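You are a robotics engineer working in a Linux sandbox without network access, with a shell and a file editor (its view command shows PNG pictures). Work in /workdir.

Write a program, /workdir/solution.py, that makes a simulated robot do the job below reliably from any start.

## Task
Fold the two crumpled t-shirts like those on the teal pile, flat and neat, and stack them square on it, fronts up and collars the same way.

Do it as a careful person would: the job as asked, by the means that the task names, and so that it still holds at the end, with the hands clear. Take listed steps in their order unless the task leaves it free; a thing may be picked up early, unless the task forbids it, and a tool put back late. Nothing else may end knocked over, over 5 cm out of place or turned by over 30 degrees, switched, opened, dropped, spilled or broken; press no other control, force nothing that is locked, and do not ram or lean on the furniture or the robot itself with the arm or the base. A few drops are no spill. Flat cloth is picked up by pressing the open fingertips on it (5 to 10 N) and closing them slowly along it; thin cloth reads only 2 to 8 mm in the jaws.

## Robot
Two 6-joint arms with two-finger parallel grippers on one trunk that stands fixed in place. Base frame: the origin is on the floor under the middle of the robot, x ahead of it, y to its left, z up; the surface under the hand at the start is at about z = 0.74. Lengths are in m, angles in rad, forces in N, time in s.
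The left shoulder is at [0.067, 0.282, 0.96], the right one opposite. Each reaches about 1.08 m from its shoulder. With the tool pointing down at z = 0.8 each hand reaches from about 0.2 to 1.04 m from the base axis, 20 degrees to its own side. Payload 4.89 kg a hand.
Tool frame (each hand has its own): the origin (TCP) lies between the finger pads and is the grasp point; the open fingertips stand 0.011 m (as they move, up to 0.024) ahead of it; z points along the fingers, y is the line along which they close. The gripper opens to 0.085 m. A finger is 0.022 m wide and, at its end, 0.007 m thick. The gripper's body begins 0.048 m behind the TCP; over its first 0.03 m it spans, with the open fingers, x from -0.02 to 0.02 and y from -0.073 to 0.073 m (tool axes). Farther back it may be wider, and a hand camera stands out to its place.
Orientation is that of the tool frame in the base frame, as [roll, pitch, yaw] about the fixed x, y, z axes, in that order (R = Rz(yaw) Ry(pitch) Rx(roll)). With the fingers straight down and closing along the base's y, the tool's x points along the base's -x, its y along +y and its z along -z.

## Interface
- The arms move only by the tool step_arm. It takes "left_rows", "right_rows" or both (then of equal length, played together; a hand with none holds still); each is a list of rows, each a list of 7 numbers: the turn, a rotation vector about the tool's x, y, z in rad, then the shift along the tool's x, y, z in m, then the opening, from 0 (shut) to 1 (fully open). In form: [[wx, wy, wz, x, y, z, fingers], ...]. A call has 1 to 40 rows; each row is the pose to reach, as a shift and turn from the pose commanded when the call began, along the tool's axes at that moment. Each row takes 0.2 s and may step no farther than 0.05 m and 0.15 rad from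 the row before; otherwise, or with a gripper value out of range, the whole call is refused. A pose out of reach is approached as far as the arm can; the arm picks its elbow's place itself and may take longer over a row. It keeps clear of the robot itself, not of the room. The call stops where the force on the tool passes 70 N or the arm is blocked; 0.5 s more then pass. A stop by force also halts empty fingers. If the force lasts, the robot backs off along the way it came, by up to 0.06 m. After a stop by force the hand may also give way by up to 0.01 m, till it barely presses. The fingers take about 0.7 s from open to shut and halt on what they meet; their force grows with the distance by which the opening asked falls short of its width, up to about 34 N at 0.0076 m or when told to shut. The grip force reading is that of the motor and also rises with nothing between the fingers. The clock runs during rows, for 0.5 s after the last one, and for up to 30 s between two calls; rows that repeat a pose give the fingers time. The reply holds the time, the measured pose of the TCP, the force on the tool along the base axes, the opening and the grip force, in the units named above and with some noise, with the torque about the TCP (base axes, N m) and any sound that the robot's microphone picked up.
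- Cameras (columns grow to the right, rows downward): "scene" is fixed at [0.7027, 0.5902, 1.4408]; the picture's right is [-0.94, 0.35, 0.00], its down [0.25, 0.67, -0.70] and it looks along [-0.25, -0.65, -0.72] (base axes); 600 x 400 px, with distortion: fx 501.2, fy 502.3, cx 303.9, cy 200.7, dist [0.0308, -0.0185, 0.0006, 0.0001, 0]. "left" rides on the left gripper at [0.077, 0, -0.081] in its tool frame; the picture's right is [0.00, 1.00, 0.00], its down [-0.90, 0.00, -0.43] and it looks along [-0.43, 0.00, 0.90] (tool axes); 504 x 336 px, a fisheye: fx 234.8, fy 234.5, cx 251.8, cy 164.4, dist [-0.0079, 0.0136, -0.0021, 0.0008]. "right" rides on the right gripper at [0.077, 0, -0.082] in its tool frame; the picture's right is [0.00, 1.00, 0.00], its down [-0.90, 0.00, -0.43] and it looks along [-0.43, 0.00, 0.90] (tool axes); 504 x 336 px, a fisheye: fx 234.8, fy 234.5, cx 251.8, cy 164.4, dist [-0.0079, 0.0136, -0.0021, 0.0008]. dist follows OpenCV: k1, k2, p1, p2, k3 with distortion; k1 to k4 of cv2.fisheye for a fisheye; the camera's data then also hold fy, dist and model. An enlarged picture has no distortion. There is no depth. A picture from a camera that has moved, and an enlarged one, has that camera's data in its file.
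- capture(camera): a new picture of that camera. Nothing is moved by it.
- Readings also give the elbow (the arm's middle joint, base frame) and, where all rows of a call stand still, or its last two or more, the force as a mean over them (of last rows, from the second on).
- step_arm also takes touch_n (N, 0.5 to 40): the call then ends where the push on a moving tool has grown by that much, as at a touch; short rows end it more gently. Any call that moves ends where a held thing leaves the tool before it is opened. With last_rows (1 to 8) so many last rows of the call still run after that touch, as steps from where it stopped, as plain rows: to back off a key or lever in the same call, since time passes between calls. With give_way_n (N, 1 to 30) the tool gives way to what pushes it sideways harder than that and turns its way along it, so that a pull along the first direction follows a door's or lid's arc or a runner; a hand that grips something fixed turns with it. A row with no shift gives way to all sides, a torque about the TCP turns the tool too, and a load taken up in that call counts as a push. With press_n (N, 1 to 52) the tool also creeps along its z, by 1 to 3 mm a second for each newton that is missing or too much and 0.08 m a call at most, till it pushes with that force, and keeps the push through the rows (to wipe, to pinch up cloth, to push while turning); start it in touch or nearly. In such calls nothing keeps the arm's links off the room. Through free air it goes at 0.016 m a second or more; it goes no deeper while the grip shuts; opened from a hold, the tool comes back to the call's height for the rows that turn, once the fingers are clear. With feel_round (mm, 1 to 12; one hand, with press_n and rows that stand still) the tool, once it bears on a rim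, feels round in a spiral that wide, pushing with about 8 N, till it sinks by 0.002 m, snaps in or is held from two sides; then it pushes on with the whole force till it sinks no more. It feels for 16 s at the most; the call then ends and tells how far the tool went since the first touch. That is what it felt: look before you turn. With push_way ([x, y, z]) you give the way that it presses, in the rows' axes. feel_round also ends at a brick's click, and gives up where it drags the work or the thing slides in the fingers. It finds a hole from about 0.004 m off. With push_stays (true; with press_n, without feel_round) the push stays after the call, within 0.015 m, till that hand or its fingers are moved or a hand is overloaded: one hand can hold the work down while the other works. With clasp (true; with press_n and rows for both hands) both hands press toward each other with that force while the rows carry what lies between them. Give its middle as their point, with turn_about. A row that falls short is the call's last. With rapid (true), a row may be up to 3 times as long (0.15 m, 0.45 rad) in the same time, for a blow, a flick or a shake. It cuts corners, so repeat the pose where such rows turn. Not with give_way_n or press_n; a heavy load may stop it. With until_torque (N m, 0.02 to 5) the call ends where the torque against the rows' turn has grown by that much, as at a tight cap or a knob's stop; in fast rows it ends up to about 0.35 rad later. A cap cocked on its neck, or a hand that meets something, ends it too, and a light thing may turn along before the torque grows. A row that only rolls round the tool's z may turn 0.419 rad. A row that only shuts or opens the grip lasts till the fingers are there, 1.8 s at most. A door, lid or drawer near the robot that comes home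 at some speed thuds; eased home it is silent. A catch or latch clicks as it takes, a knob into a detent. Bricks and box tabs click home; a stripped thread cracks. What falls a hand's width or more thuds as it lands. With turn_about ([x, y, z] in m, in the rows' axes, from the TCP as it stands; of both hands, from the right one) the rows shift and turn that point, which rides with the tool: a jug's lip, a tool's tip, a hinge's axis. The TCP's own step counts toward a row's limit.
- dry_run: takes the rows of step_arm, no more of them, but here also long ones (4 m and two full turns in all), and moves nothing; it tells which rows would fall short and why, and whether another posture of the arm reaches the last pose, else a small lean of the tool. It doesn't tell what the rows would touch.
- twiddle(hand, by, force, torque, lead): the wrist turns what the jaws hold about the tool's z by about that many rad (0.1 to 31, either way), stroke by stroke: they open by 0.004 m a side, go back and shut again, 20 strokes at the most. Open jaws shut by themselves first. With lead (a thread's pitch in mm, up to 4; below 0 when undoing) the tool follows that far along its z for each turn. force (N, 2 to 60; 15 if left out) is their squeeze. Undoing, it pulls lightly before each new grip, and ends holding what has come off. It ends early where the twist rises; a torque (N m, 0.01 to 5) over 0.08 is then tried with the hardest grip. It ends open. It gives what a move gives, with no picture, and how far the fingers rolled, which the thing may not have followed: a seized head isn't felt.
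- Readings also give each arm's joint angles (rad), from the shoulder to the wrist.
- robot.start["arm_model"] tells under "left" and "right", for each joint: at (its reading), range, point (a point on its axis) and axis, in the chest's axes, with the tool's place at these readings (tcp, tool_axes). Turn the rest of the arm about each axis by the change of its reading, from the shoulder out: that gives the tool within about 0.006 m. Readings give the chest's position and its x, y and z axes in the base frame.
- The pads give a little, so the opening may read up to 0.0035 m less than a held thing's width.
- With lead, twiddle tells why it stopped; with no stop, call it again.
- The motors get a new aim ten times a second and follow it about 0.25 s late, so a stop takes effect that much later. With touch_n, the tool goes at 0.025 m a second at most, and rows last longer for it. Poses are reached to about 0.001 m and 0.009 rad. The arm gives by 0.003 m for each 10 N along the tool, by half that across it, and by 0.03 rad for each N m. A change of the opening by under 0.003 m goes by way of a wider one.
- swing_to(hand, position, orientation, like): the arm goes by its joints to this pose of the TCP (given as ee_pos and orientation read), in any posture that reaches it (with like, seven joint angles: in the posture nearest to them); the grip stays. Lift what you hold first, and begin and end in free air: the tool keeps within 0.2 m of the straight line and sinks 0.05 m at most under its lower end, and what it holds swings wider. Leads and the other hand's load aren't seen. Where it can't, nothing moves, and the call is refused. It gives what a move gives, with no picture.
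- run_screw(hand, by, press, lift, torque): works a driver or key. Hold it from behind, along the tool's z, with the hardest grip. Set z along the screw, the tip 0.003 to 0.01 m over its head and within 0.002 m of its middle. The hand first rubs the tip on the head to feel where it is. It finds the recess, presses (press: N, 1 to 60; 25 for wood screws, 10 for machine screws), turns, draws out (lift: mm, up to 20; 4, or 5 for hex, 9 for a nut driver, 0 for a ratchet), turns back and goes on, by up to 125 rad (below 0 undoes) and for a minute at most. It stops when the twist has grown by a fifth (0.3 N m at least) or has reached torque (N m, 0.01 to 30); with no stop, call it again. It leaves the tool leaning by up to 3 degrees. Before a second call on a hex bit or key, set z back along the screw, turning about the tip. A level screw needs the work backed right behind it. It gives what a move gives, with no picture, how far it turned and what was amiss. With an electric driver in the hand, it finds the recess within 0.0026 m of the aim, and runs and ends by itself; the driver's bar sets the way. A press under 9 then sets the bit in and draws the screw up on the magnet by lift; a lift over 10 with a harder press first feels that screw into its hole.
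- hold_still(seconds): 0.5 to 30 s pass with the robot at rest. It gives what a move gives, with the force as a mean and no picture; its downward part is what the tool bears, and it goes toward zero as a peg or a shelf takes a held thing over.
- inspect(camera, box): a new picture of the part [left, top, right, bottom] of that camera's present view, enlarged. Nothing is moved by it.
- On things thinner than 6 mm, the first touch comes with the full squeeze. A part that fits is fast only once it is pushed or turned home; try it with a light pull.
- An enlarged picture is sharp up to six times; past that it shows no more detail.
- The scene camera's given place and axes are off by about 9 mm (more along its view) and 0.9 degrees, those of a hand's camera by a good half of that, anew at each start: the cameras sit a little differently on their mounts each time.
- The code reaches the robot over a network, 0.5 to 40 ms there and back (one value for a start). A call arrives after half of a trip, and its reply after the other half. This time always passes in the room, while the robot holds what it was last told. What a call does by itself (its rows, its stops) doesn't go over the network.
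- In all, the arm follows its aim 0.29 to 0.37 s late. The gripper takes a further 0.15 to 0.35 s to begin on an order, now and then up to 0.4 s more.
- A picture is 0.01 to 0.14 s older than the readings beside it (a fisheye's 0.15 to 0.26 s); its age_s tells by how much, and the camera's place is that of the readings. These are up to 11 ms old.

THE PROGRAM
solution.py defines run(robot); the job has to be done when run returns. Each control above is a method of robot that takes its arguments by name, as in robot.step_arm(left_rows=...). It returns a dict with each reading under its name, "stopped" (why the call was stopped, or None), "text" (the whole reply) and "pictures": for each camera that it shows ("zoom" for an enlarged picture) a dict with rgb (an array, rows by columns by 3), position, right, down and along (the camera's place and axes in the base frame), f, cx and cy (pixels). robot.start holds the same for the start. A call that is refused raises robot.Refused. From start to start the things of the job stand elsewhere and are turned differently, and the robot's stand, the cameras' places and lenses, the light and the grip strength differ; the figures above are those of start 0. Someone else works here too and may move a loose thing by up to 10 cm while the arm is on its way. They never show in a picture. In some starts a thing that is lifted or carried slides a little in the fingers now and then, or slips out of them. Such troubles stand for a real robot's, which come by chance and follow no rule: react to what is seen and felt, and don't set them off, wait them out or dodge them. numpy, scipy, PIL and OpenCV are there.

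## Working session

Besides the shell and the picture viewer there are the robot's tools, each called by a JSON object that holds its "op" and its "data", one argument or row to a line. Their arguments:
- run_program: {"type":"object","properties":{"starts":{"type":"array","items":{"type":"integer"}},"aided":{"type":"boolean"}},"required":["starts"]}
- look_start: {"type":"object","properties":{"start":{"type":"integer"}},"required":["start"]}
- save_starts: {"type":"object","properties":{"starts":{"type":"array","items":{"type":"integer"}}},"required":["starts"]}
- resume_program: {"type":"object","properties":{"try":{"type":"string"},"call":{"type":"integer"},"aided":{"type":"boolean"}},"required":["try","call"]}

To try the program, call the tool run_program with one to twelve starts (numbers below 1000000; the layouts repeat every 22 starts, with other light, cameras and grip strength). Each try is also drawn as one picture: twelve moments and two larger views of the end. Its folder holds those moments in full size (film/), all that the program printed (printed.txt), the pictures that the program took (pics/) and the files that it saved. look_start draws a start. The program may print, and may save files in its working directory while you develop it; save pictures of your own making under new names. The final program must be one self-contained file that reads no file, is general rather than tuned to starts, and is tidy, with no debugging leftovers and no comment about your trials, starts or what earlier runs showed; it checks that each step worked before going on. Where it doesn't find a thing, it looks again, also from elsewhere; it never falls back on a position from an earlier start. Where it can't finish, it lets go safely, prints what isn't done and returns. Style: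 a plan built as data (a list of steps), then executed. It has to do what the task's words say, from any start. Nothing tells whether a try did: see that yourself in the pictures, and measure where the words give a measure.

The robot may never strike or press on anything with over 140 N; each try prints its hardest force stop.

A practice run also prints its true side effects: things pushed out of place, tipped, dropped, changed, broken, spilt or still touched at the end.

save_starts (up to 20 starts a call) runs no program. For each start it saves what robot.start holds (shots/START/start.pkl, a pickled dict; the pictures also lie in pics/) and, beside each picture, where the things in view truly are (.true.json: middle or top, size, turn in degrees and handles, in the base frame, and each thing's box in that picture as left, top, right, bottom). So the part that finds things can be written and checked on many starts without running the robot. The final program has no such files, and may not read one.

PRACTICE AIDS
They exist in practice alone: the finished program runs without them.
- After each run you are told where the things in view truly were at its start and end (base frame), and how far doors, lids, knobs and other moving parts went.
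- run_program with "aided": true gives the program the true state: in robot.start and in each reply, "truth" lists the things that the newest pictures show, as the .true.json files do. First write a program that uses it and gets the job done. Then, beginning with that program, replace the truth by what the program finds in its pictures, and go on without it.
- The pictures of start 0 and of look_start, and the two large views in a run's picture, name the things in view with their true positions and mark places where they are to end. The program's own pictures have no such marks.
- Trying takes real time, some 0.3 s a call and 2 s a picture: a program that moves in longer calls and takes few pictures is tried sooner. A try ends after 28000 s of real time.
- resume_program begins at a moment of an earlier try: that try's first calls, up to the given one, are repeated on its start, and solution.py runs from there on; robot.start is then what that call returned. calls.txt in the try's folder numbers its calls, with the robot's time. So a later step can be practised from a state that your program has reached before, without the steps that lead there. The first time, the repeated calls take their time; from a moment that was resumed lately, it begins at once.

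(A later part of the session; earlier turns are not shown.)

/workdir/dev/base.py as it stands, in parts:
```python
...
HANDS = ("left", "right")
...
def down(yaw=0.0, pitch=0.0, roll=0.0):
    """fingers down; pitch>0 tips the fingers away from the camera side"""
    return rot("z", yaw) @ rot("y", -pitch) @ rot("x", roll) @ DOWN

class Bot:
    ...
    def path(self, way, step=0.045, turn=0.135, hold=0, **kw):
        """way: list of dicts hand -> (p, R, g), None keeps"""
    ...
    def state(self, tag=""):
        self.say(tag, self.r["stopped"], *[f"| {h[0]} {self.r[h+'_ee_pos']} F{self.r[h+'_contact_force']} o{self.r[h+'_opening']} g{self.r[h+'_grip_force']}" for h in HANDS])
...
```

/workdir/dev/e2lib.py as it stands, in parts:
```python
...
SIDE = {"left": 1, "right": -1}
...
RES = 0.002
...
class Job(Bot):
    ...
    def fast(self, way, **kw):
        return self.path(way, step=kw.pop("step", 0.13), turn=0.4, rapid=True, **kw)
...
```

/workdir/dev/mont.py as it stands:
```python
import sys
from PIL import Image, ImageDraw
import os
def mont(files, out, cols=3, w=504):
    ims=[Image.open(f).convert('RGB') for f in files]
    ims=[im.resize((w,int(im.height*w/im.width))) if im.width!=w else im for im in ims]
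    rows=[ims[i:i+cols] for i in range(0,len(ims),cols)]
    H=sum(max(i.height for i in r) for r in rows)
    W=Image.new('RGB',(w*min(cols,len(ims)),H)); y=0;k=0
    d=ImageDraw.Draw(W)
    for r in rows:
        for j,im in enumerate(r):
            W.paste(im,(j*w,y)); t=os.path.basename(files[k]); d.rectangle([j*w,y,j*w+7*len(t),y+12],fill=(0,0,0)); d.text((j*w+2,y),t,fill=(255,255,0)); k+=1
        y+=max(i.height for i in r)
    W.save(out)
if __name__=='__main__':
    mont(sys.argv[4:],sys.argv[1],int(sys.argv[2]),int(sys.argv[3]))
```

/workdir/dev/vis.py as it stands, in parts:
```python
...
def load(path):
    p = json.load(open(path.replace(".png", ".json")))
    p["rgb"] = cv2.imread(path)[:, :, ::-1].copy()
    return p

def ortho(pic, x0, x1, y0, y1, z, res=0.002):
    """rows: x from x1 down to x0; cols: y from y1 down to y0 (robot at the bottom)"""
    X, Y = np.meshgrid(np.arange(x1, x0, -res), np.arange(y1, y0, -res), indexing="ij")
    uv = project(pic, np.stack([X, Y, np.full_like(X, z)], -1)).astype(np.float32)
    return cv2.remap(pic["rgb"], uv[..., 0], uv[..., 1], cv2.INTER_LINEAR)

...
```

```bash
cd /workdir; ls -la --time-style=full-iso runs/004_start0 runs/004_start1 runs/004_start4 | grep -v '^d'; python3 dev/mont.py m.png 3 600 runs/004_start0/o0*.png runs/004_start0/pics/0[0-9][1-9]_scene.png runs/004_start0/pics/0[1-9]0_scene.png 2>&1 | tail -1; ls runs/004_start0/pics | grep png
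```

```text
runs/004_start0:
total 2136
-rw-r--r-- 1 agent agent     550 1970-01-01 00:00:00.000000000 +0000 calls.txt
-rw-r--r-- 1 agent agent 1188542 1970-01-01 00:00:00.000000000 +0000 film.png
-rw-r--r-- 1 agent agent  318033 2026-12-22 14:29:30.139666047 +0000 o01_line0.png
-rw-r--r-- 1 agent agent  316013 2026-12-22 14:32:24.327658224 +0000 o02_line1.png
-rw-r--r-- 1 agent agent  315694 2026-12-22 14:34:45.951651864 +0000 o03_line2.png
-rw-r--r-- 1 agent agent    2255 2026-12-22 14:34:45.931651865 +0000 printed.txt
-rw-r--r-- 1 agent agent   12048 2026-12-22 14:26:33.668534380 +0000 solution.py

runs/004_start1:
total 768
-rw-r--r-- 1 agent agent     33 1970-01-01 00:00:00.000000000 +0000 calls.txt
-rw-r--r-- 1 agent agent 748813 1970-01-01 00:00:00.000000000 +0000 film.png
-rw-r--r-- 1 agent agent    462 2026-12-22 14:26:39.391673715 +0000 printed.txt
-rw-r--r-- 1 agent agent  12048 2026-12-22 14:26:36.281854976 +0000 solution.py

runs/004_start4:
total 828
-rw-r--r-- 1 agent agent     33 1970-01-01 00:00:00.000000000 +0000 calls.txt
-rw-r--r-- 1 agent agent 810397 1970-01-01 00:00:00.000000000 +0000 film.png
-rw-r--r-- 1 agent agent    462 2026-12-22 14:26:37.647673793 +0000 printed.txt
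-rw-r--r-- 1 agent agent  12048 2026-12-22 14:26:34.511159346 +0000 solution.py
FileNotFoundError: [Errno 2] No such file or directory: 'runs/004_start0/pics/0[1-9]0_scene.png'
000_left.png
000_right.png
000_scene.png
002_right.png
013_scene.png
018_left.png
023_scene.png
028_left.png
033_scene.png
038_left.png
```

```bash
cd /workdir; python3 dev/mont.py m.png 3 600 runs/004_start0/o0*.png runs/004_start0/pics/0{13,23,33}_scene.png; cat runs/004_start0/calls.txt | tr '\n' ';'
```

```text
1 1.8 s step_arm;2 1.8 s capture;3 3.1 s step_arm;4 7.2 s step_arm;5 10.1 s step_arm;6 12.6 s step_arm;7 14.1 s step_arm;8 18.6 s step_arm;9 21.3 s step_arm;10 21.4 s capture;11 24.6 s step_arm;12 27.1 s step_arm;13 28.9 s step_arm;14 28.9 s capture;15 31.0 s step_arm;16 35.1 s step_arm;17 38.0 s step_arm;18 38.0 s capture;19 41.4 s step_arm;20 43.9 s step_arm;21 45.6 s step_arm;22 45.6 s capture;23 47.7 s step_arm;24 51.4 s step_arm;25 54.1 s step_arm;26 54.1 s capture;27 57.4 s step_arm;28 60.5 s step_arm;29 62.3 s step_arm;30 62.3 s capture;
```

View /workdir/m.png

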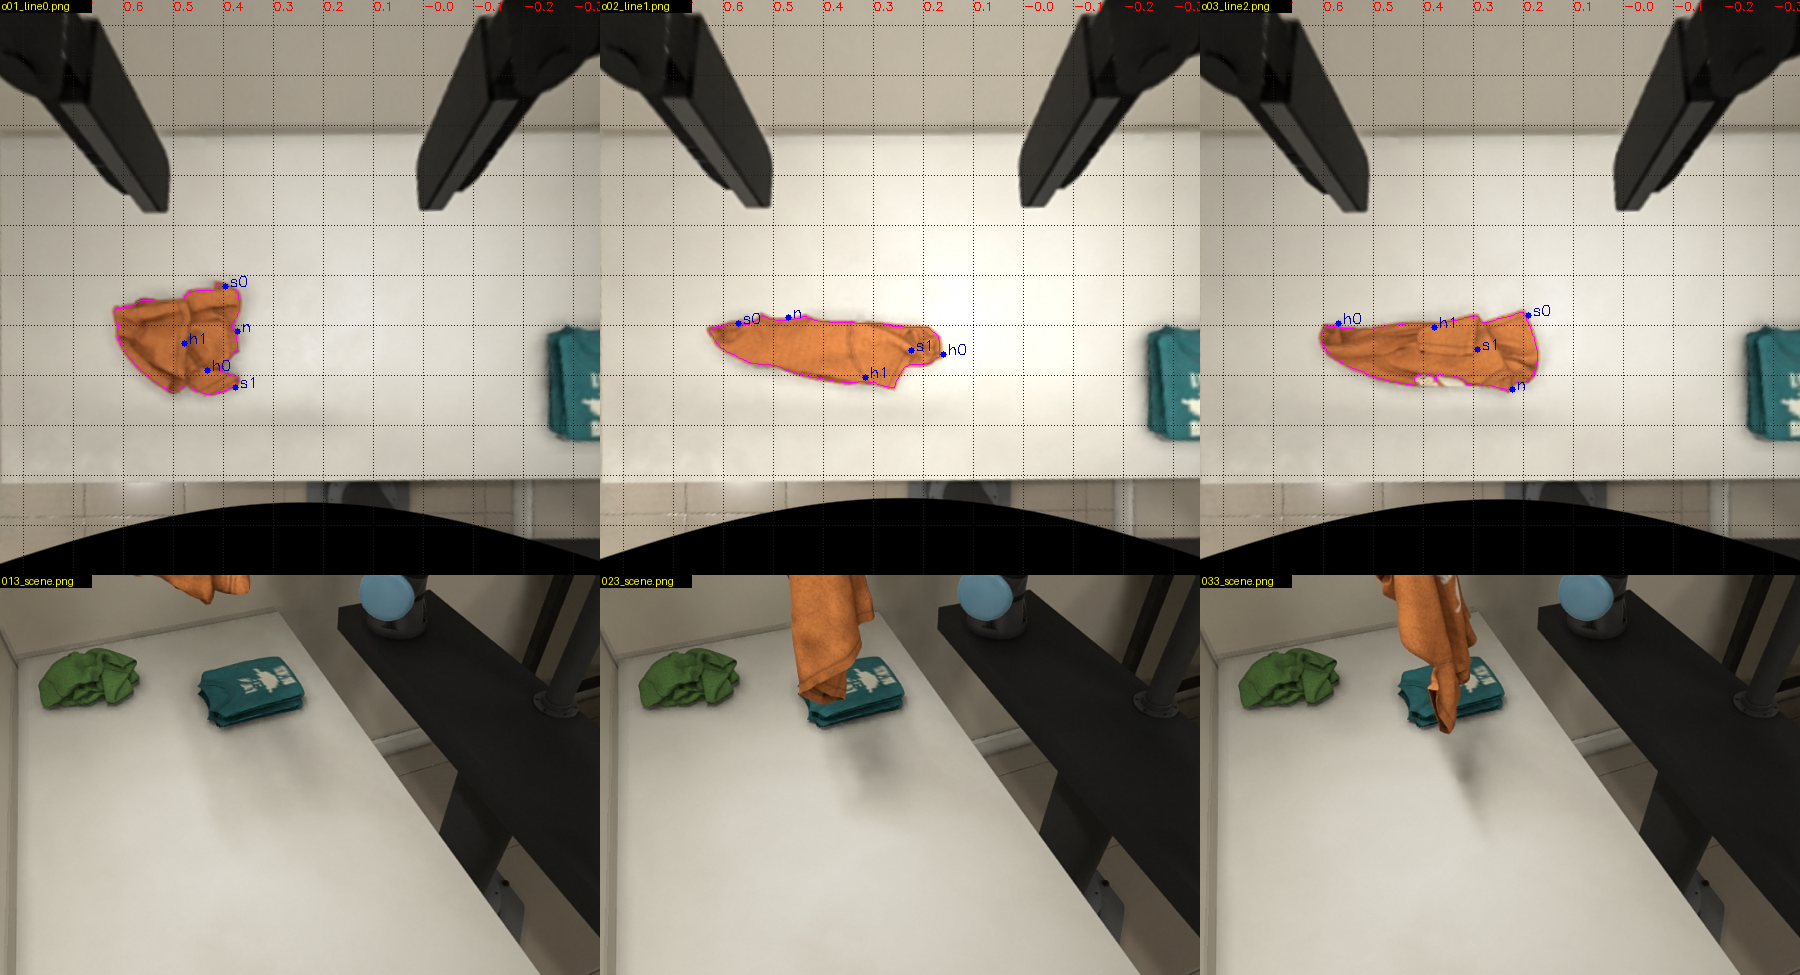

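```bash
cd /workdir; cat > dev/e3.py <<'EOF'
def run(robot):
    b = Job(robot)
    V = [((0.55, 0.30, 1.22), (0, -8, 0)), ((0.62, 0.22, 1.05), (-80, -20, 0)), ((0.45, 0.25, 1.0), (0, 20, 0)),
         ((0.62, 0.34, 1.12), (60, -30, 0)), ((0.60, 0.35, 1.1), (0, -20, -30))]
    for p, (yaw, pitch, roll) in V:
        b.fast([{h: ([p[0], SIDE[h] * p[1], p[2]], down(SIDE[h] * yaw, pitch, SIDE[h] * roll), 1.0) for h in HANDS}], hold=2)
        b.state("v")
        for h in HANDS:
            r = robot.capture(camera=h)
        pickle.dump({k: v for k, v in b.r.items() if k != "pictures"}, open(f"r{Job.n}.pkl", "wb")); Job.n += 1
    print("\n" * 3, "." * 3000)
EOF
sed -i 's/    print("\\n" \* 3, "." \* 3000)//' dev/e3.py; sed -i 's/b.state("v")/b.log.append(b.r["stopped"])/' dev/e3.py; echo '    b.say(b.log)' >> dev/e3.py
cat dev/base.py dev/vis.py dev/e2lib.py dev/e3.py > solution.py
```

```text
(no output)
```

{"op": "run_program", "data": {
  "starts": [0,3,5,9,13,14,18,10]
}}

```text
start 0: the program ran to its end; ended at 9 s after 15 calls; force stops 0; side effects: none; picture: runs/005_start0/film.png
truly, at the start (base frame, m): orange t-shirt middle [0.715, 0.226, 0.774], its own corners (two of the hem, then the upper outer ends) [[0.632, 0.208, 0.742], [0.702, 0.229, 0.741], [0.765, 0.129, 0.741], [0.65, 0.287, 0.741]], the middle of its top edge [0.794, 0.212, 0.745], 19% lying open; green t-shirt middle [0.68, -0.065, 0.779], its own corners (two of the hem, then the upper outer ends) [[0.685, -0.111, 0.741], [0.655, -0.068, 0.742], [0.67, 0.021, 0.749], [0.743, -0.103, 0.741]], the middle of its top edge [0.659, -0.042, 0.813], 17% lying open; folded class t-shirt middle [0.48, -0.34, 0.771], turned -89.0 degrees; folded class t-shirt middle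 [0.49, -0.336, 0.75], turned -91.0 degrees
truly, at the end (base frame, m): orange t-shirt middle [0.715, 0.226, 0.774], its own corners (two of the hem, then the upper outer ends) [[0.632, 0.208, 0.742], [0.702, 0.229, 0.741], [0.765, 0.129, 0.741], [0.65, 0.287, 0.741]], the middle of its top edge [0.794, 0.212, 0.745], 19% lying open; green t-shirt middle [0.68, -0.065, 0.779], its own corners (two of the hem, then the upper outer ends) [[0.685, -0.111, 0.741], [0.655, -0.068, 0.742], [0.67, 0.021, 0.749], [0.743, -0.103, 0.741]], the middle of its top edge [0.659, -0.042, 0.813], 17% lying open; folded class t-shirt middle [0.48, -0.34, 0.771], turned -89.0 degrees; folded class t-shirt middle [0.49, -0.336, 0.75], turned -91.0 degrees
[9.2 / 25] [None, None, None, None, None]

start 3: the program ran to its end; ended at 9 s after 15 calls; force stops 0; side effects: none; picture: runs/005_start3/film.png
truly, at the start (base frame, m): orange t-shirt middle [0.516, 0.194, 0.774], its own corners (two of the hem, then the upper outer ends) [[0.437, 0.164, 0.742], [0.504, 0.195, 0.741], [0.58, 0.105, 0.741], [0.444, 0.245, 0.741]], the middle of its top edge [0.597, 0.191, 0.745], 18% lying open; green t-shirt middle [0.59, -0.167, 0.778], its own corners (two of the hem, then the upper outer ends) [[0.583, -0.213, 0.741], [0.565, -0.162, 0.742], [0.603, -0.081, 0.749], [0.641, -0.22, 0.741]], the middle of its top edge [0.576, -0.139, 0.813], 16% lying open; folded class t-shirt middle [0.38, -0.44, 0.771], turned -89.0 degrees; folded class t-shirt middle [0.39, -0.436, 0.75], turned -91.0 degrees
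truly, at the end (base frame, m): orange t-shirt middle [0.516, 0.194, 0.774], its own corners (two of the hem, then the upper outer ends) [[0.437, 0.164, 0.742], [0.504, 0.195, 0.741], [0.58, 0.105, 0.741], [0.444, 0.245, 0.741]], the middle of its top edge [0.597, 0.191, 0.745], 18% lying open; green t-shirt middle [0.59, -0.167, 0.778], its own corners (two of the hem, then the upper outer ends) [[0.583, -0.213, 0.741], [0.565, -0.162, 0.742], [0.603, -0.081, 0.749], [0.641, -0.22, 0.741]], the middle of its top edge [0.576, -0.139, 0.813], 16% lying open; folded class t-shirt middle [0.38, -0.44, 0.771], turned -89.0 degrees; folded class t-shirt middle [0.39, -0.436, 0.75], turned -91.0 degrees
[9.1 / 21] [None, None, None, None, None]

start 5: the program ran to its end; ended at 9 s after 15 calls; force stops 0; side effects: none; picture: runs/005_start5/film.png
truly, at the start (base frame, m): orange t-shirt middle [0.583, 0.074, 0.774], its own corners (two of the hem, then the upper outer ends) [[0.499, 0.078, 0.742], [0.572, 0.08, 0.741], [0.607, -0.033, 0.741], [0.537, 0.149, 0.741]], the middle of its top edge [0.657, 0.04, 0.745], 18% lying open; green t-shirt middle [0.495, -0.251, 0.778], its own corners (two of the hem, then the upper outer ends) [[0.477, -0.294, 0.741], [0.472, -0.241, 0.742], [0.528, -0.171, 0.749], [0.532, -0.314, 0.741]], the middle of its top edge [0.488, -0.22, 0.813], 17% lying open
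truly, at the end (base frame, m): orange t-shirt middle [0.583, 0.074, 0.774], its own corners (two of the hem, then the upper outer ends) [[0.499, 0.078, 0.742], [0.572, 0.08, 0.741], [0.607, -0.033, 0.741], [0.537, 0.149, 0.741]], the middle of its top edge [0.657, 0.04, 0.745], 18% lying open; green t-shirt middle [0.495, -0.251, 0.778], its own corners (two of the hem, then the upper outer ends) [[0.477, -0.294, 0.741], [0.472, -0.241, 0.742], [0.528, -0.171, 0.749], [0.532, -0.314, 0.741]], the middle of its top edge [0.488, -0.22, 0.813], 17% lying open; folded class t-shirt middle [0.38, -0.54, 0.771], turned -89.0 degrees
[9.0 / 26] [None, None, None, None, None]

start 9: the program ran to its end; ended at 9 s after 15 calls; force stops 0; side effects: none; picture: runs/005_start9/film.png
truly, at the start (base frame, m): orange t-shirt middle [0.828, 0.02, 0.774], its own corners (two of the hem, then the upper outer ends) [[0.749, -0.012, 0.742], [0.815, 0.02, 0.741], [0.894, -0.068, 0.741], [0.754, 0.069, 0.741]], the middle of its top edge [0.909, 0.019, 0.745], 18% lying open; green t-shirt middle [0.764, -0.281, 0.778], its own corners (two of the hem, then the upper outer ends) [[0.752, -0.326, 0.741], [0.739, -0.275, 0.742], [0.785, -0.198, 0.749], [0.809, -0.339, 0.741]], the middle of its top edge [0.752, -0.252, 0.813], 17% lying open
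truly, at the end (base frame, m): orange t-shirt middle [0.828, 0.02, 0.774], its own corners (two of the hem, then the upper outer ends) [[0.749, -0.012, 0.742], [0.815, 0.02, 0.741], [0.894, -0.068, 0.741], [0.754, 0.069, 0.741]], the middle of its top edge [0.909, 0.019, 0.745], 18% lying open; green t-shirt middle [0.764, -0.281, 0.778], its own corners (two of the hem, then the upper outer ends) [[0.752, -0.326, 0.741], [0.739, -0.275, 0.742], [0.785, -0.198, 0.749], [0.809, -0.339, 0.741]], the middle of its top edge [0.752, -0.252, 0.813], 17% lying open; folded class t-shirt middle [0.63, -0.59, 0.771], turned -89.0 degrees; folded class t-shirt middle [0.64, -0.586, 0.75], turned -91.0 degrees
[8.8 / 25] [None, None, None, None, None]

start 13: the program ran to its end; ended at 11 s after 15 calls; force stops 0; side effects: none; picture: runs/005_start13/film.png
truly, at the start (base frame, m): orange t-shirt middle [0.78, 0.391, 0.774], its own corners (two of the hem, then the upper outer ends) [[0.706, 0.349, 0.742], [0.767, 0.39, 0.741], [0.857, 0.313, 0.741], [0.7, 0.43, 0.741]], the middle of its top edge [0.86, 0.402, 0.745], 19% lying open; green t-shirt middle [0.805, 0.034, 0.779], its own corners (two of the hem, then the upper outer ends) [[0.817, -0.011, 0.741], [0.78, 0.028, 0.742], [0.782, 0.117, 0.749], [0.873, 0.005, 0.741]], the middle of its top edge [0.78, 0.053, 0.813], 17% lying open; folded class t-shirt middle [0.58, -0.24, 0.771], turned -89.0 degrees; folded class t-shirt middle [0.59, -0.236, 0.75], turned -91.0 degrees
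truly, at the end (base frame, m): orange t-shirt middle [0.78, 0.391, 0.774], its own corners (two of the hem, then the upper outer ends) [[0.706, 0.349, 0.742], [0.767, 0.39, 0.741], [0.857, 0.313, 0.741], [0.7, 0.43, 0.741]], the middle of its top edge [0.86, 0.402, 0.745], 19% lying open; green t-shirt middle [0.805, 0.034, 0.779], its own corners (two of the hem, then the upper outer ends) [[0.817, -0.011, 0.741], [0.78, 0.028, 0.742], [0.782, 0.117, 0.749], [0.873, 0.005, 0.741]], the middle of its top edge [0.78, 0.053, 0.813], 17% lying open; folded class t-shirt middle [0.58, -0.24, 0.771], turned -89.0 degrees; folded class t-shirt middle [0.59, -0.236, 0.75], turned -91.0 degrees
[10.5 / 25] [None, None, None, None, None]

start 14: the program ran to its end; ended at 9 s after 15 calls; force stops 0; side effects: none; picture: runs/005_start14/film.png
truly, at the start (base frame, m): orange t-shirt middle [0.794, 0.023, 0.774], its own corners (two of the hem, then the upper outer ends) [[0.709, 0.022, 0.742], [0.782, 0.028, 0.741], [0.823, -0.083, 0.741], [0.744, 0.096, 0.741]], the middle of its top edge [0.869, -0.008, 0.745], 19% lying open; green t-shirt middle [0.879, -0.287, 0.778], its own corners (two of the hem, then the upper outer ends) [[0.858, -0.329, 0.741], [0.856, -0.276, 0.742], [0.917, -0.21, 0.749], [0.911, -0.353, 0.741]], the middle of its top edge [0.873, -0.256, 0.813], 17% lying open; folded class t-shirt middle [0.68, -0.539, 0.771], turned -89.0 degrees; folded class t-shirt middle [0.69, -0.535, 0.75], turned -91.0 degrees
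truly, at the end (base frame, m): orange t-shirt middle [0.794, 0.023, 0.774], its own corners (two of the hem, then the upper outer ends) [[0.709, 0.022, 0.742], [0.782, 0.028, 0.741], [0.823, -0.083, 0.741], [0.744, 0.096, 0.741]], the middle of its top edge [0.869, -0.008, 0.745], 19% lying open; green t-shirt middle [0.879, -0.287, 0.778], its own corners (two of the hem, then the upper outer ends) [[0.858, -0.329, 0.741], [0.856, -0.276, 0.742], [0.917, -0.21, 0.749], [0.911, -0.353, 0.741]], the middle of its top edge [0.873, -0.256, 0.813], 17% lying open; folded class t-shirt middle [0.68, -0.539, 0.771], turned -89.0 degrees; folded class t-shirt middle [0.69, -0.535, 0.75], turned -91.0 degrees
[8.6 / 25] [None, None, None, None, None]

start 18: the program ran to its end; ended at 9 s after 15 calls; force stops 0; side effects: none; picture: runs/005_start18/film.png
truly, at the start (base frame, m): orange t-shirt middle [0.862, 0.294, 0.774], its own corners (two of the hem, then the upper outer ends) [[0.779, 0.311, 0.742], [0.852, 0.301, 0.741], [0.869, 0.185, 0.741], [0.828, 0.376, 0.741]], the middle of its top edge [0.93, 0.249, 0.745], 18% lying open; green t-shirt middle [0.897, -0.099, 0.778], its own corners (two of the hem, then the upper outer ends) [[0.893, -0.145, 0.741], [0.871, -0.096, 0.742], [0.904, -0.013, 0.749], [0.951, -0.148, 0.741]], the middle of its top edge [0.88, -0.072, 0.813], 17% lying open; folded class t-shirt middle [0.68, -0.34, 0.771], turned -89.0 degrees; folded class t-shirt middle [0.69, -0.336, 0.75], turned -91.0 degrees
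truly, at the end (base frame, m): orange t-shirt middle [0.862, 0.294, 0.774], its own corners (two of the hem, then the upper outer ends) [[0.779, 0.311, 0.742], [0.852, 0.301, 0.741], [0.869, 0.185, 0.741], [0.828, 0.376, 0.741]], the middle of its top edge [0.93, 0.249, 0.745], 18% lying open; green t-shirt middle [0.897, -0.099, 0.778], its own corners (two of the hem, then the upper outer ends) [[0.893, -0.145, 0.741], [0.871, -0.096, 0.742], [0.904, -0.013, 0.749], [0.951, -0.148, 0.741]], the middle of its top edge [0.88, -0.072, 0.813], 17% lying open; folded class t-shirt middle [0.68, -0.34, 0.771], turned -89.0 degrees; folded class t-shirt middle [0.69, -0.336, 0.75], turned -91.0 degrees
[8.9 / 24] [None, None, None, None, None]

start 10: the program ran to its end; ended at 9 s after 15 calls; force stops 0; side effects: none; picture: runs/005_start10/film.png
truly, at the start (base frame, m): orange t-shirt middle [0.595, 0.28, 0.774], its own corners (two of the hem, then the upper outer ends) [[0.513, 0.302, 0.742], [0.585, 0.288, 0.741], [0.595, 0.171, 0.741], [0.566, 0.364, 0.741]], the middle of its top edge [0.66, 0.231, 0.745], 18% lying open; green t-shirt middle [0.49, -0.066, 0.779], its own corners (two of the hem, then the upper outer ends) [[0.467, -0.107, 0.741], [0.468, -0.054, 0.742], [0.531, 0.009, 0.749], [0.519, -0.134, 0.741]], the middle of its top edge [0.486, -0.035, 0.813], 17% lying open; folded class t-shirt middle [0.38, -0.34, 0.771], turned -89.0 degrees
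truly, at the end (base frame, m): orange t-shirt middle [0.595, 0.28, 0.774], its own corners (two of the hem, then the upper outer ends) [[0.513, 0.302, 0.742], [0.585, 0.288, 0.741], [0.595, 0.171, 0.741], [0.566, 0.364, 0.741]], the middle of its top edge [0.66, 0.231, 0.745], 18% lying open; green t-shirt middle [0.49, -0.066, 0.779], its own corners (two of the hem, then the upper outer ends) [[0.467, -0.107, 0.741], [0.468, -0.054, 0.742], [0.531, 0.009, 0.749], [0.519, -0.134, 0.741]], the middle of its top edge [0.486, -0.035, 0.813], 17% lying open; folded class t-shirt middle [0.38, -0.34, 0.771], turned -89.0 degrees; folded class t-shirt middle [0.39, -0.336, 0.75], turned -91.0 degrees
[8.6 / 22] [None, None, None, None, None]
```

```bash
cd /workdir; ls -la --time-style=full-iso runs/005*/solution.py runs/005*/printed.txt | cut -c40-; ls runs/005_start0/pics | grep png | tr '\n' ' '; python3 dev/mont.py m.png 4 400 $(ls runs/005_start14/pics/*.png | grep -v 000_)
```

```text
22 14:43:42.775288927 +0000 runs/005_start0/printed.txt
22 14:43:16.303365157 +0000 runs/005_start0/solution.py
22 14:44:18.895640218 +0000 runs/005_start10/printed.txt
22 14:43:55.372436746 +0000 runs/005_start10/solution.py
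22 14:43:42.932870770 +0000 runs/005_start13/printed.txt
22 14:43:16.568978821 +0000 runs/005_start13/solution.py
22 14:43:42.830953460 +0000 runs/005_start14/printed.txt
22 14:43:16.997596938 +0000 runs/005_start14/solution.py
22 14:43:42.595585244 +0000 runs/005_start18/printed.txt
22 14:43:17.949763877 +0000 runs/005_start18/solution.py
22 14:44:19.240055246 +0000 runs/005_start3/printed.txt
22 14:43:56.824473642 +0000 runs/005_start3/solution.py
22 14:43:42.710633063 +0000 runs/005_start5/printed.txt
22 14:43:15.741344340 +0000 runs/005_start5/solution.py
22 14:43:42.838526088 +0000 runs/005_start9/printed.txt
22 14:43:16.870009959 +0000 runs/005_start9/solution.py
000_left.png 000_right.png 000_scene.png 002_left.png 003_right.png 005_left.png 006_right.png 009_left.png 010_right.png 012_left.png 013_right.png 015_left.png 016_right.png 
```

View /workdir/m.png

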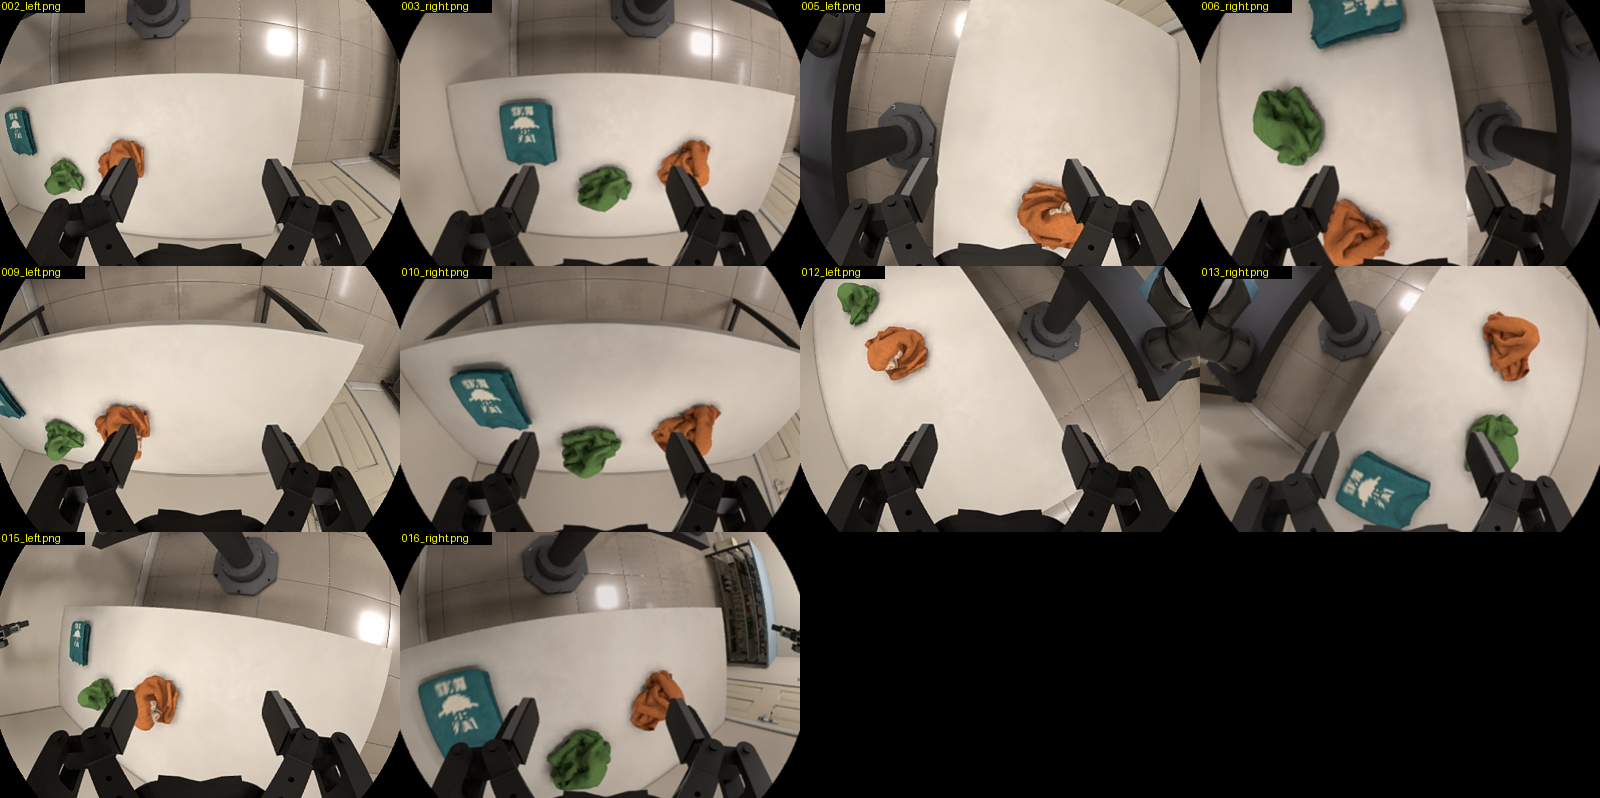

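```bash
cd /workdir; cat > dev/cal_test.py <<'EOF'
import sys, glob, pickle, time
sys.path.insert(0,'dev')
from vis import *
from scipy.spatial.transform import Rotation as Rot
from scipy.optimize import least_squares
np.set_printoptions(precision=2, suppress=True, linewidth=160)
B=(0.1,1.25,-0.95,1.0); RES=0.002; Z=0.775
def axes(p): 
    return Rot.from_matrix(np.array([p['right'],p['down'],p['along']]).T).as_matrix()
def fix(p,x):
    R=axes(p); R2=R@Rot.from_rotvec(x[3:]).as_matrix()
    return {**p,'position':np.array(p['position'])+R@x[:3],'right':R2[:,0],'down':R2[:,1],'along':R2[:,2]}
def free(p):
    v,u=np.mgrid[:336,:504]
    du=np.abs(u-p['cx'])
    m=(np.hypot(u-p['cx'],v-p['cy'])<245)&~((v>192)&(du>68)&(du<150+(v-192)*1.2))&(v<300)
    return m.astype(np.uint8)*255
def feats(p):
    im=ortho(p,*B,Z,RES); m=ortho({**p,'rgb':free(p)},*B,Z,RES)
    f=im.astype(np.float32)+8
    col=(f.max(2)>1.7*f.min(2))&(m>250)
    col=cv2.morphologyEx(col.astype(np.uint8),cv2.MORPH_OPEN,np.ones((5,5),np.uint8))
    col=cv2.dilate(cv2.morphologyEx(col,cv2.MORPH_CLOSE,np.ones((31,31),np.uint8)),np.ones((7,7),np.uint8))
    m=cv2.erode((m>250).astype(np.uint8),np.ones((15,15),np.uint8))&col
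    g=np.log(f.mean(2)); g=g-cv2.GaussianBlur(g,(0,0),8)
    return np.clip(128+g*200,0,255).astype(np.uint8),m
def match(a,b):
    pts=cv2.goodFeaturesToTrack(a[0],150,0.02,6,mask=a[1]&b[1],blockSize=7)
    if pts is None: return np.zeros((0,2)),np.zeros((0,2))
    kw=dict(winSize=(17,17),maxLevel=3)
    q,s,e=cv2.calcOpticalFlowPyrLK(a[0],b[0],pts,None,**kw)
    back,s2,_=cv2.calcOpticalFlowPyrLK(b[0],a[0],q,None,**kw)
    ok=(s[:,0]==1)&(s2[:,0]==1)&(np.linalg.norm(back-pts,axis=2)[:,0]<0.4)&(e[:,0]<22)
    return pts[ok,0],q[ok,0]
def world(c): return np.c_[B[1]-c[:,1]*RES,B[3]-c[:,0]*RES,np.full(len(c),Z)]
def calibrate(pics,hand):
    x=np.zeros((2,6))
    for it in range(2):
        cur=[fix(p,x[h]) for p,h in zip(pics,hand)]
        F=[feats(p) for p in cur]
        I,J,A,Bb=[],[],[],[]
        for i in range(len(pics)):
            for j in range(i):
                if np.linalg.norm(cur[i]['position']-cur[j]['position'])>0.45: continue
                a,b=match(F[i],F[j])
                I+=[i]*len(a);J+=[j]*len(a)
                A.append((world(a)-cur[i]['position'])@axes(cur[i])); Bb.append((world(b)-cur[j]['position'])@axes(cur[j]))
        A=np.vstack(A);Bb=np.vstack(Bb);I=np.array(I);J=np.array(J)
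        R0=np.array([axes(p) for p in pics]);P0=np.array([p['position'] for p in pics]);H=np.array(hand)
        def res(v):
            v=v.reshape(2,6)
            R=R0@Rot.from_rotvec(v[H,3:]).as_matrix(); P=P0+np.einsum('nij,nj->ni',R0,v[H,:3])
            a=np.einsum('nij,nj->ni',R[I],A); b=np.einsum('nij,nj->ni',R[J],Bb)
            n=np.cross(a,b); 
            d=((P[I]-P[J])*n).sum(1)/np.linalg.norm(n,axis=1)
            return np.r_[d/0.001,(v/np.array([.005]*3+[.008]*3)).ravel()*1.0]
        s=least_squares(res,x.ravel(),loss='soft_l1' if it==0 else 'cauchy',x_scale=0.005)
        x=s.x.reshape(2,6)
    return x,len(I),np.median(np.abs(s.fun))
if __name__=='__main__':
  for d in sorted(glob.glob('runs/005_start*')):
    fs=[f for f in sorted(glob.glob(d+'/pics/*.png')) if 'scene' not in f]
    pics=[load(f) for f in fs]; hand=[int('right' in f) for f in fs]
    t=time.time(); x,n,m=calibrate(pics,hand)
    print(d,n,round(m,2),round(time.time()-t,1),x.ravel()*1000)
    x2,n,m=calibrate(pics[2:8],hand[2:8]); print('   sub diff',n,(x2-x).ravel()*1000)
    for xx in (x*0,x):
        o=[]
        for p,h in zip(pics[2:4],hand[2:4]):
            im=ortho(fix(p,xx[h]),*B,0.74,0.001).astype(np.float32).mean(2)
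            e=[]
            for y in (0.4,-0.2):
                c=int((B[3]-y)*1000); pr=im[:,c-20:c+20].mean(1); g=-np.gradient(cv2.GaussianBlur(pr[:,None],(0,0),1.5)[:,0]); g[:700]=0
                e.append(round(B[1]*1000-np.argmax(g)))
            o.append(e)
        print('      edge',o)
EOF
python3 dev/cal_test.py
```

```text
runs/005_start0 851 0.5 5.4 [ -1.78  -0.39   0.58   5.59  -5.33   7.23   2.61   0.53  10.76 -10.17  11.06   5.4 ]
   sub diff 107 [ -1.01   2.5   -1.59  -0.89  -6.83  42.79   6.42   7.47 -10.31  11.84  -4.98 -10.17]
      edge [[242, 296], [150, 271]]
      edge [[239, 288], [164, 285]]
runs/005_start10 563 0.69 5.8 [ 7.6   2.74  6.32  9.55 -7.06  8.34  0.85 -4.27 -5.21 -4.29 -0.48 -4.44]
   sub diff 41 [ 0.43 -4.29 17.18 -6.55  2.22 -8.66  5.46  1.98  7.01  6.14 -6.29 -0.41]
      edge [[244, 195], [169, 243]]
      edge [[246, 189], [162, 238]]
runs/005_start13 648 0.59 5.2 [-4.28 -0.62 -0.95 -2.54 -6.54 -6.61  1.62  0.62 -3.67 -3.84  1.66  5.59]
   sub diff 104 [-2.62  0.99 -2.93  0.96  2.12  3.98 -0.26 -0.87 -1.84 -2.84  2.26 -1.7 ]
      edge [[233, 163], [162, 384]]
      edge [[233, 164], [165, 385]]
runs/005_start14 500 0.56 4.9 [ 2.53  4.87  1.12  4.18 -3.64 -9.49 -1.07 -2.2   2.98 -9.81  2.6  -3.54]
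   sub diff 55 [ -2.06  -4.97  -0.91  -3.27   2.62  10.13   2.14   3.3    1.13   5.88  -0.77 -11.91]
      edge [[245, 482], [162, 482]]
      edge [[246, 489], [167, 486]]
runs/005_start18 492 0.71 4.9 [  0.96  -2.82  13.73  -1.35  -0.65  -2.05  -5.71  -6.56   0.07 -10.65  -0.87   4.22]
   sub diff 82 [-0.47 -1.74  1.2  -2.46 -0.02 -0.47  1.32  4.41 -2.08  7.43  2.45 -0.07]
      edge [[241, 482], [158, 485]]
      edge [[249, 485], [164, 485]]
runs/005_start3 606 0.67 4.9 [ -2.89  -4.43  13.   -10.91   7.86   3.3    4.43   4.12   2.24  -6.87  -0.52  -6.2 ]
   sub diff 29 [  1.76   6.66 -11.4   10.76  -5.63  -2.6   -2.99   0.8    5.11   2.67   1.48  33.02]
      edge [[241, 153], [157, 242]]
      edge [[254, 167], [164, 252]]
runs/005_start5 528 0.66 4.9 [-1.54  4.94 -9.76  7.56 -1.96 -0.41  1.81 -3.12 -0.85 -0.29  2.02 -8.19]
   sub diff 41 [-2.41 -2.62 11.78 -6.75  2.87  0.65 -1.24  0.7  -0.31  3.42  0.27  3.97]
      edge [[235, 194], [193, 241]]
      edge [[227, 184], [185, 237]]
runs/005_start9 426 0.59 4.8 [  7.4    0.39  -2.22   3.51 -12.02   3.97   2.16   4.32  -3.68   1.19   8.19   3.28]
   sub diff 51 [-7.4  -0.39  2.22 -3.51 12.02 -3.97  0.35  2.79 -0.88  4.29  2.64 -2.45]
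      edge [[240, 443], [430, 433]]
      edge [[238, 436], [432, 435]]
```

```bash
cd /workdir; cat > dev/cal_eval.py <<'EOF'
from cal_test import *
PILE={0:(.48,-.34),3:(.38,-.44),5:(.38,-.54),9:(.63,-.59),13:(.58,-.24),14:(.68,-.539),18:(.68,-.34),10:(.38,-.34)}
def edges(p,pile):
    im=ortho(p,*B,0.74,0.001).astype(np.float32).mean(2); e=[]
    for y in (pile[1]+0.75,pile[1]+0.25):
        c=int((B[3]-y)*1000); pr=im[:,c-20:c+20].mean(1); g=-np.gradient(cv2.GaussianBlur(pr[:,None],(0,0),1.5)[:,0])
        r=int(round((B[1]-pile[0]+0.2)*1000)); e.append(int(30-np.argmax(g[r-30:r+30])))
    r=int(round((B[1]-pile[0]+0.05)*1000)); pr=im[r-20:r+20].mean(0); g=np.gradient(cv2.GaussianBlur(pr[:,None],(0,0),1.5)[:,0])
    c=int(round((B[3]-pile[1]-1.19)*1000)); e.append(int(30-np.argmax(g[c-30:c+30])))
    return e
for s,pile in PILE.items():
    d=f'runs/005_start{s}'
    fs=[f for f in sorted(glob.glob(d+'/pics/*.png')) if 'scene' not in f]
    pics=[load(f) for f in fs]; hand=[int('right' in f) for f in fs]
    x,n,m=calibrate(pics,hand)
    print(s,'raw',[edges(p,pile) for p in pics[2:4]],'cal',[edges(fix(p,x[h]),pile) for p,h in zip(pics[2:4],hand[2:4])])
EOF
python3 dev/cal_eval.py
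```

```text
0 raw [[10, 15, 4], [-6, -8, 30]] cal [[7, 7, -1], [6, 5, 30]]
3 raw [[30, -23, 10], [-24, 30, 30]] cal [[30, -11, -1], [-16, 30, 30]]
5 raw [[30, 16, -6], [12, 30, 30]] cal [[30, 6, -1], [5, 30, 30]]
9 raw [[8, 14, -6], [2, 3, -28]] cal [[5, 7, -5], [4, 5, -2]]
13 raw [[4, 3, 6], [1, 3, 30]] cal [[4, 4, -8], [6, 6, 30]]
14 raw [[5, 2, -4], [5, 2, -2]] cal [[8, 9, -6], [7, 6, -2]]
18 raw [[2, 2, 8], [1, 4, 30]] cal [[4, 5, -5], [4, 5, 30]]
10 raw [[30, 12, -6], [-12, 30, 30]] cal [[30, 7, -5], [-18, 30, 30]]
```

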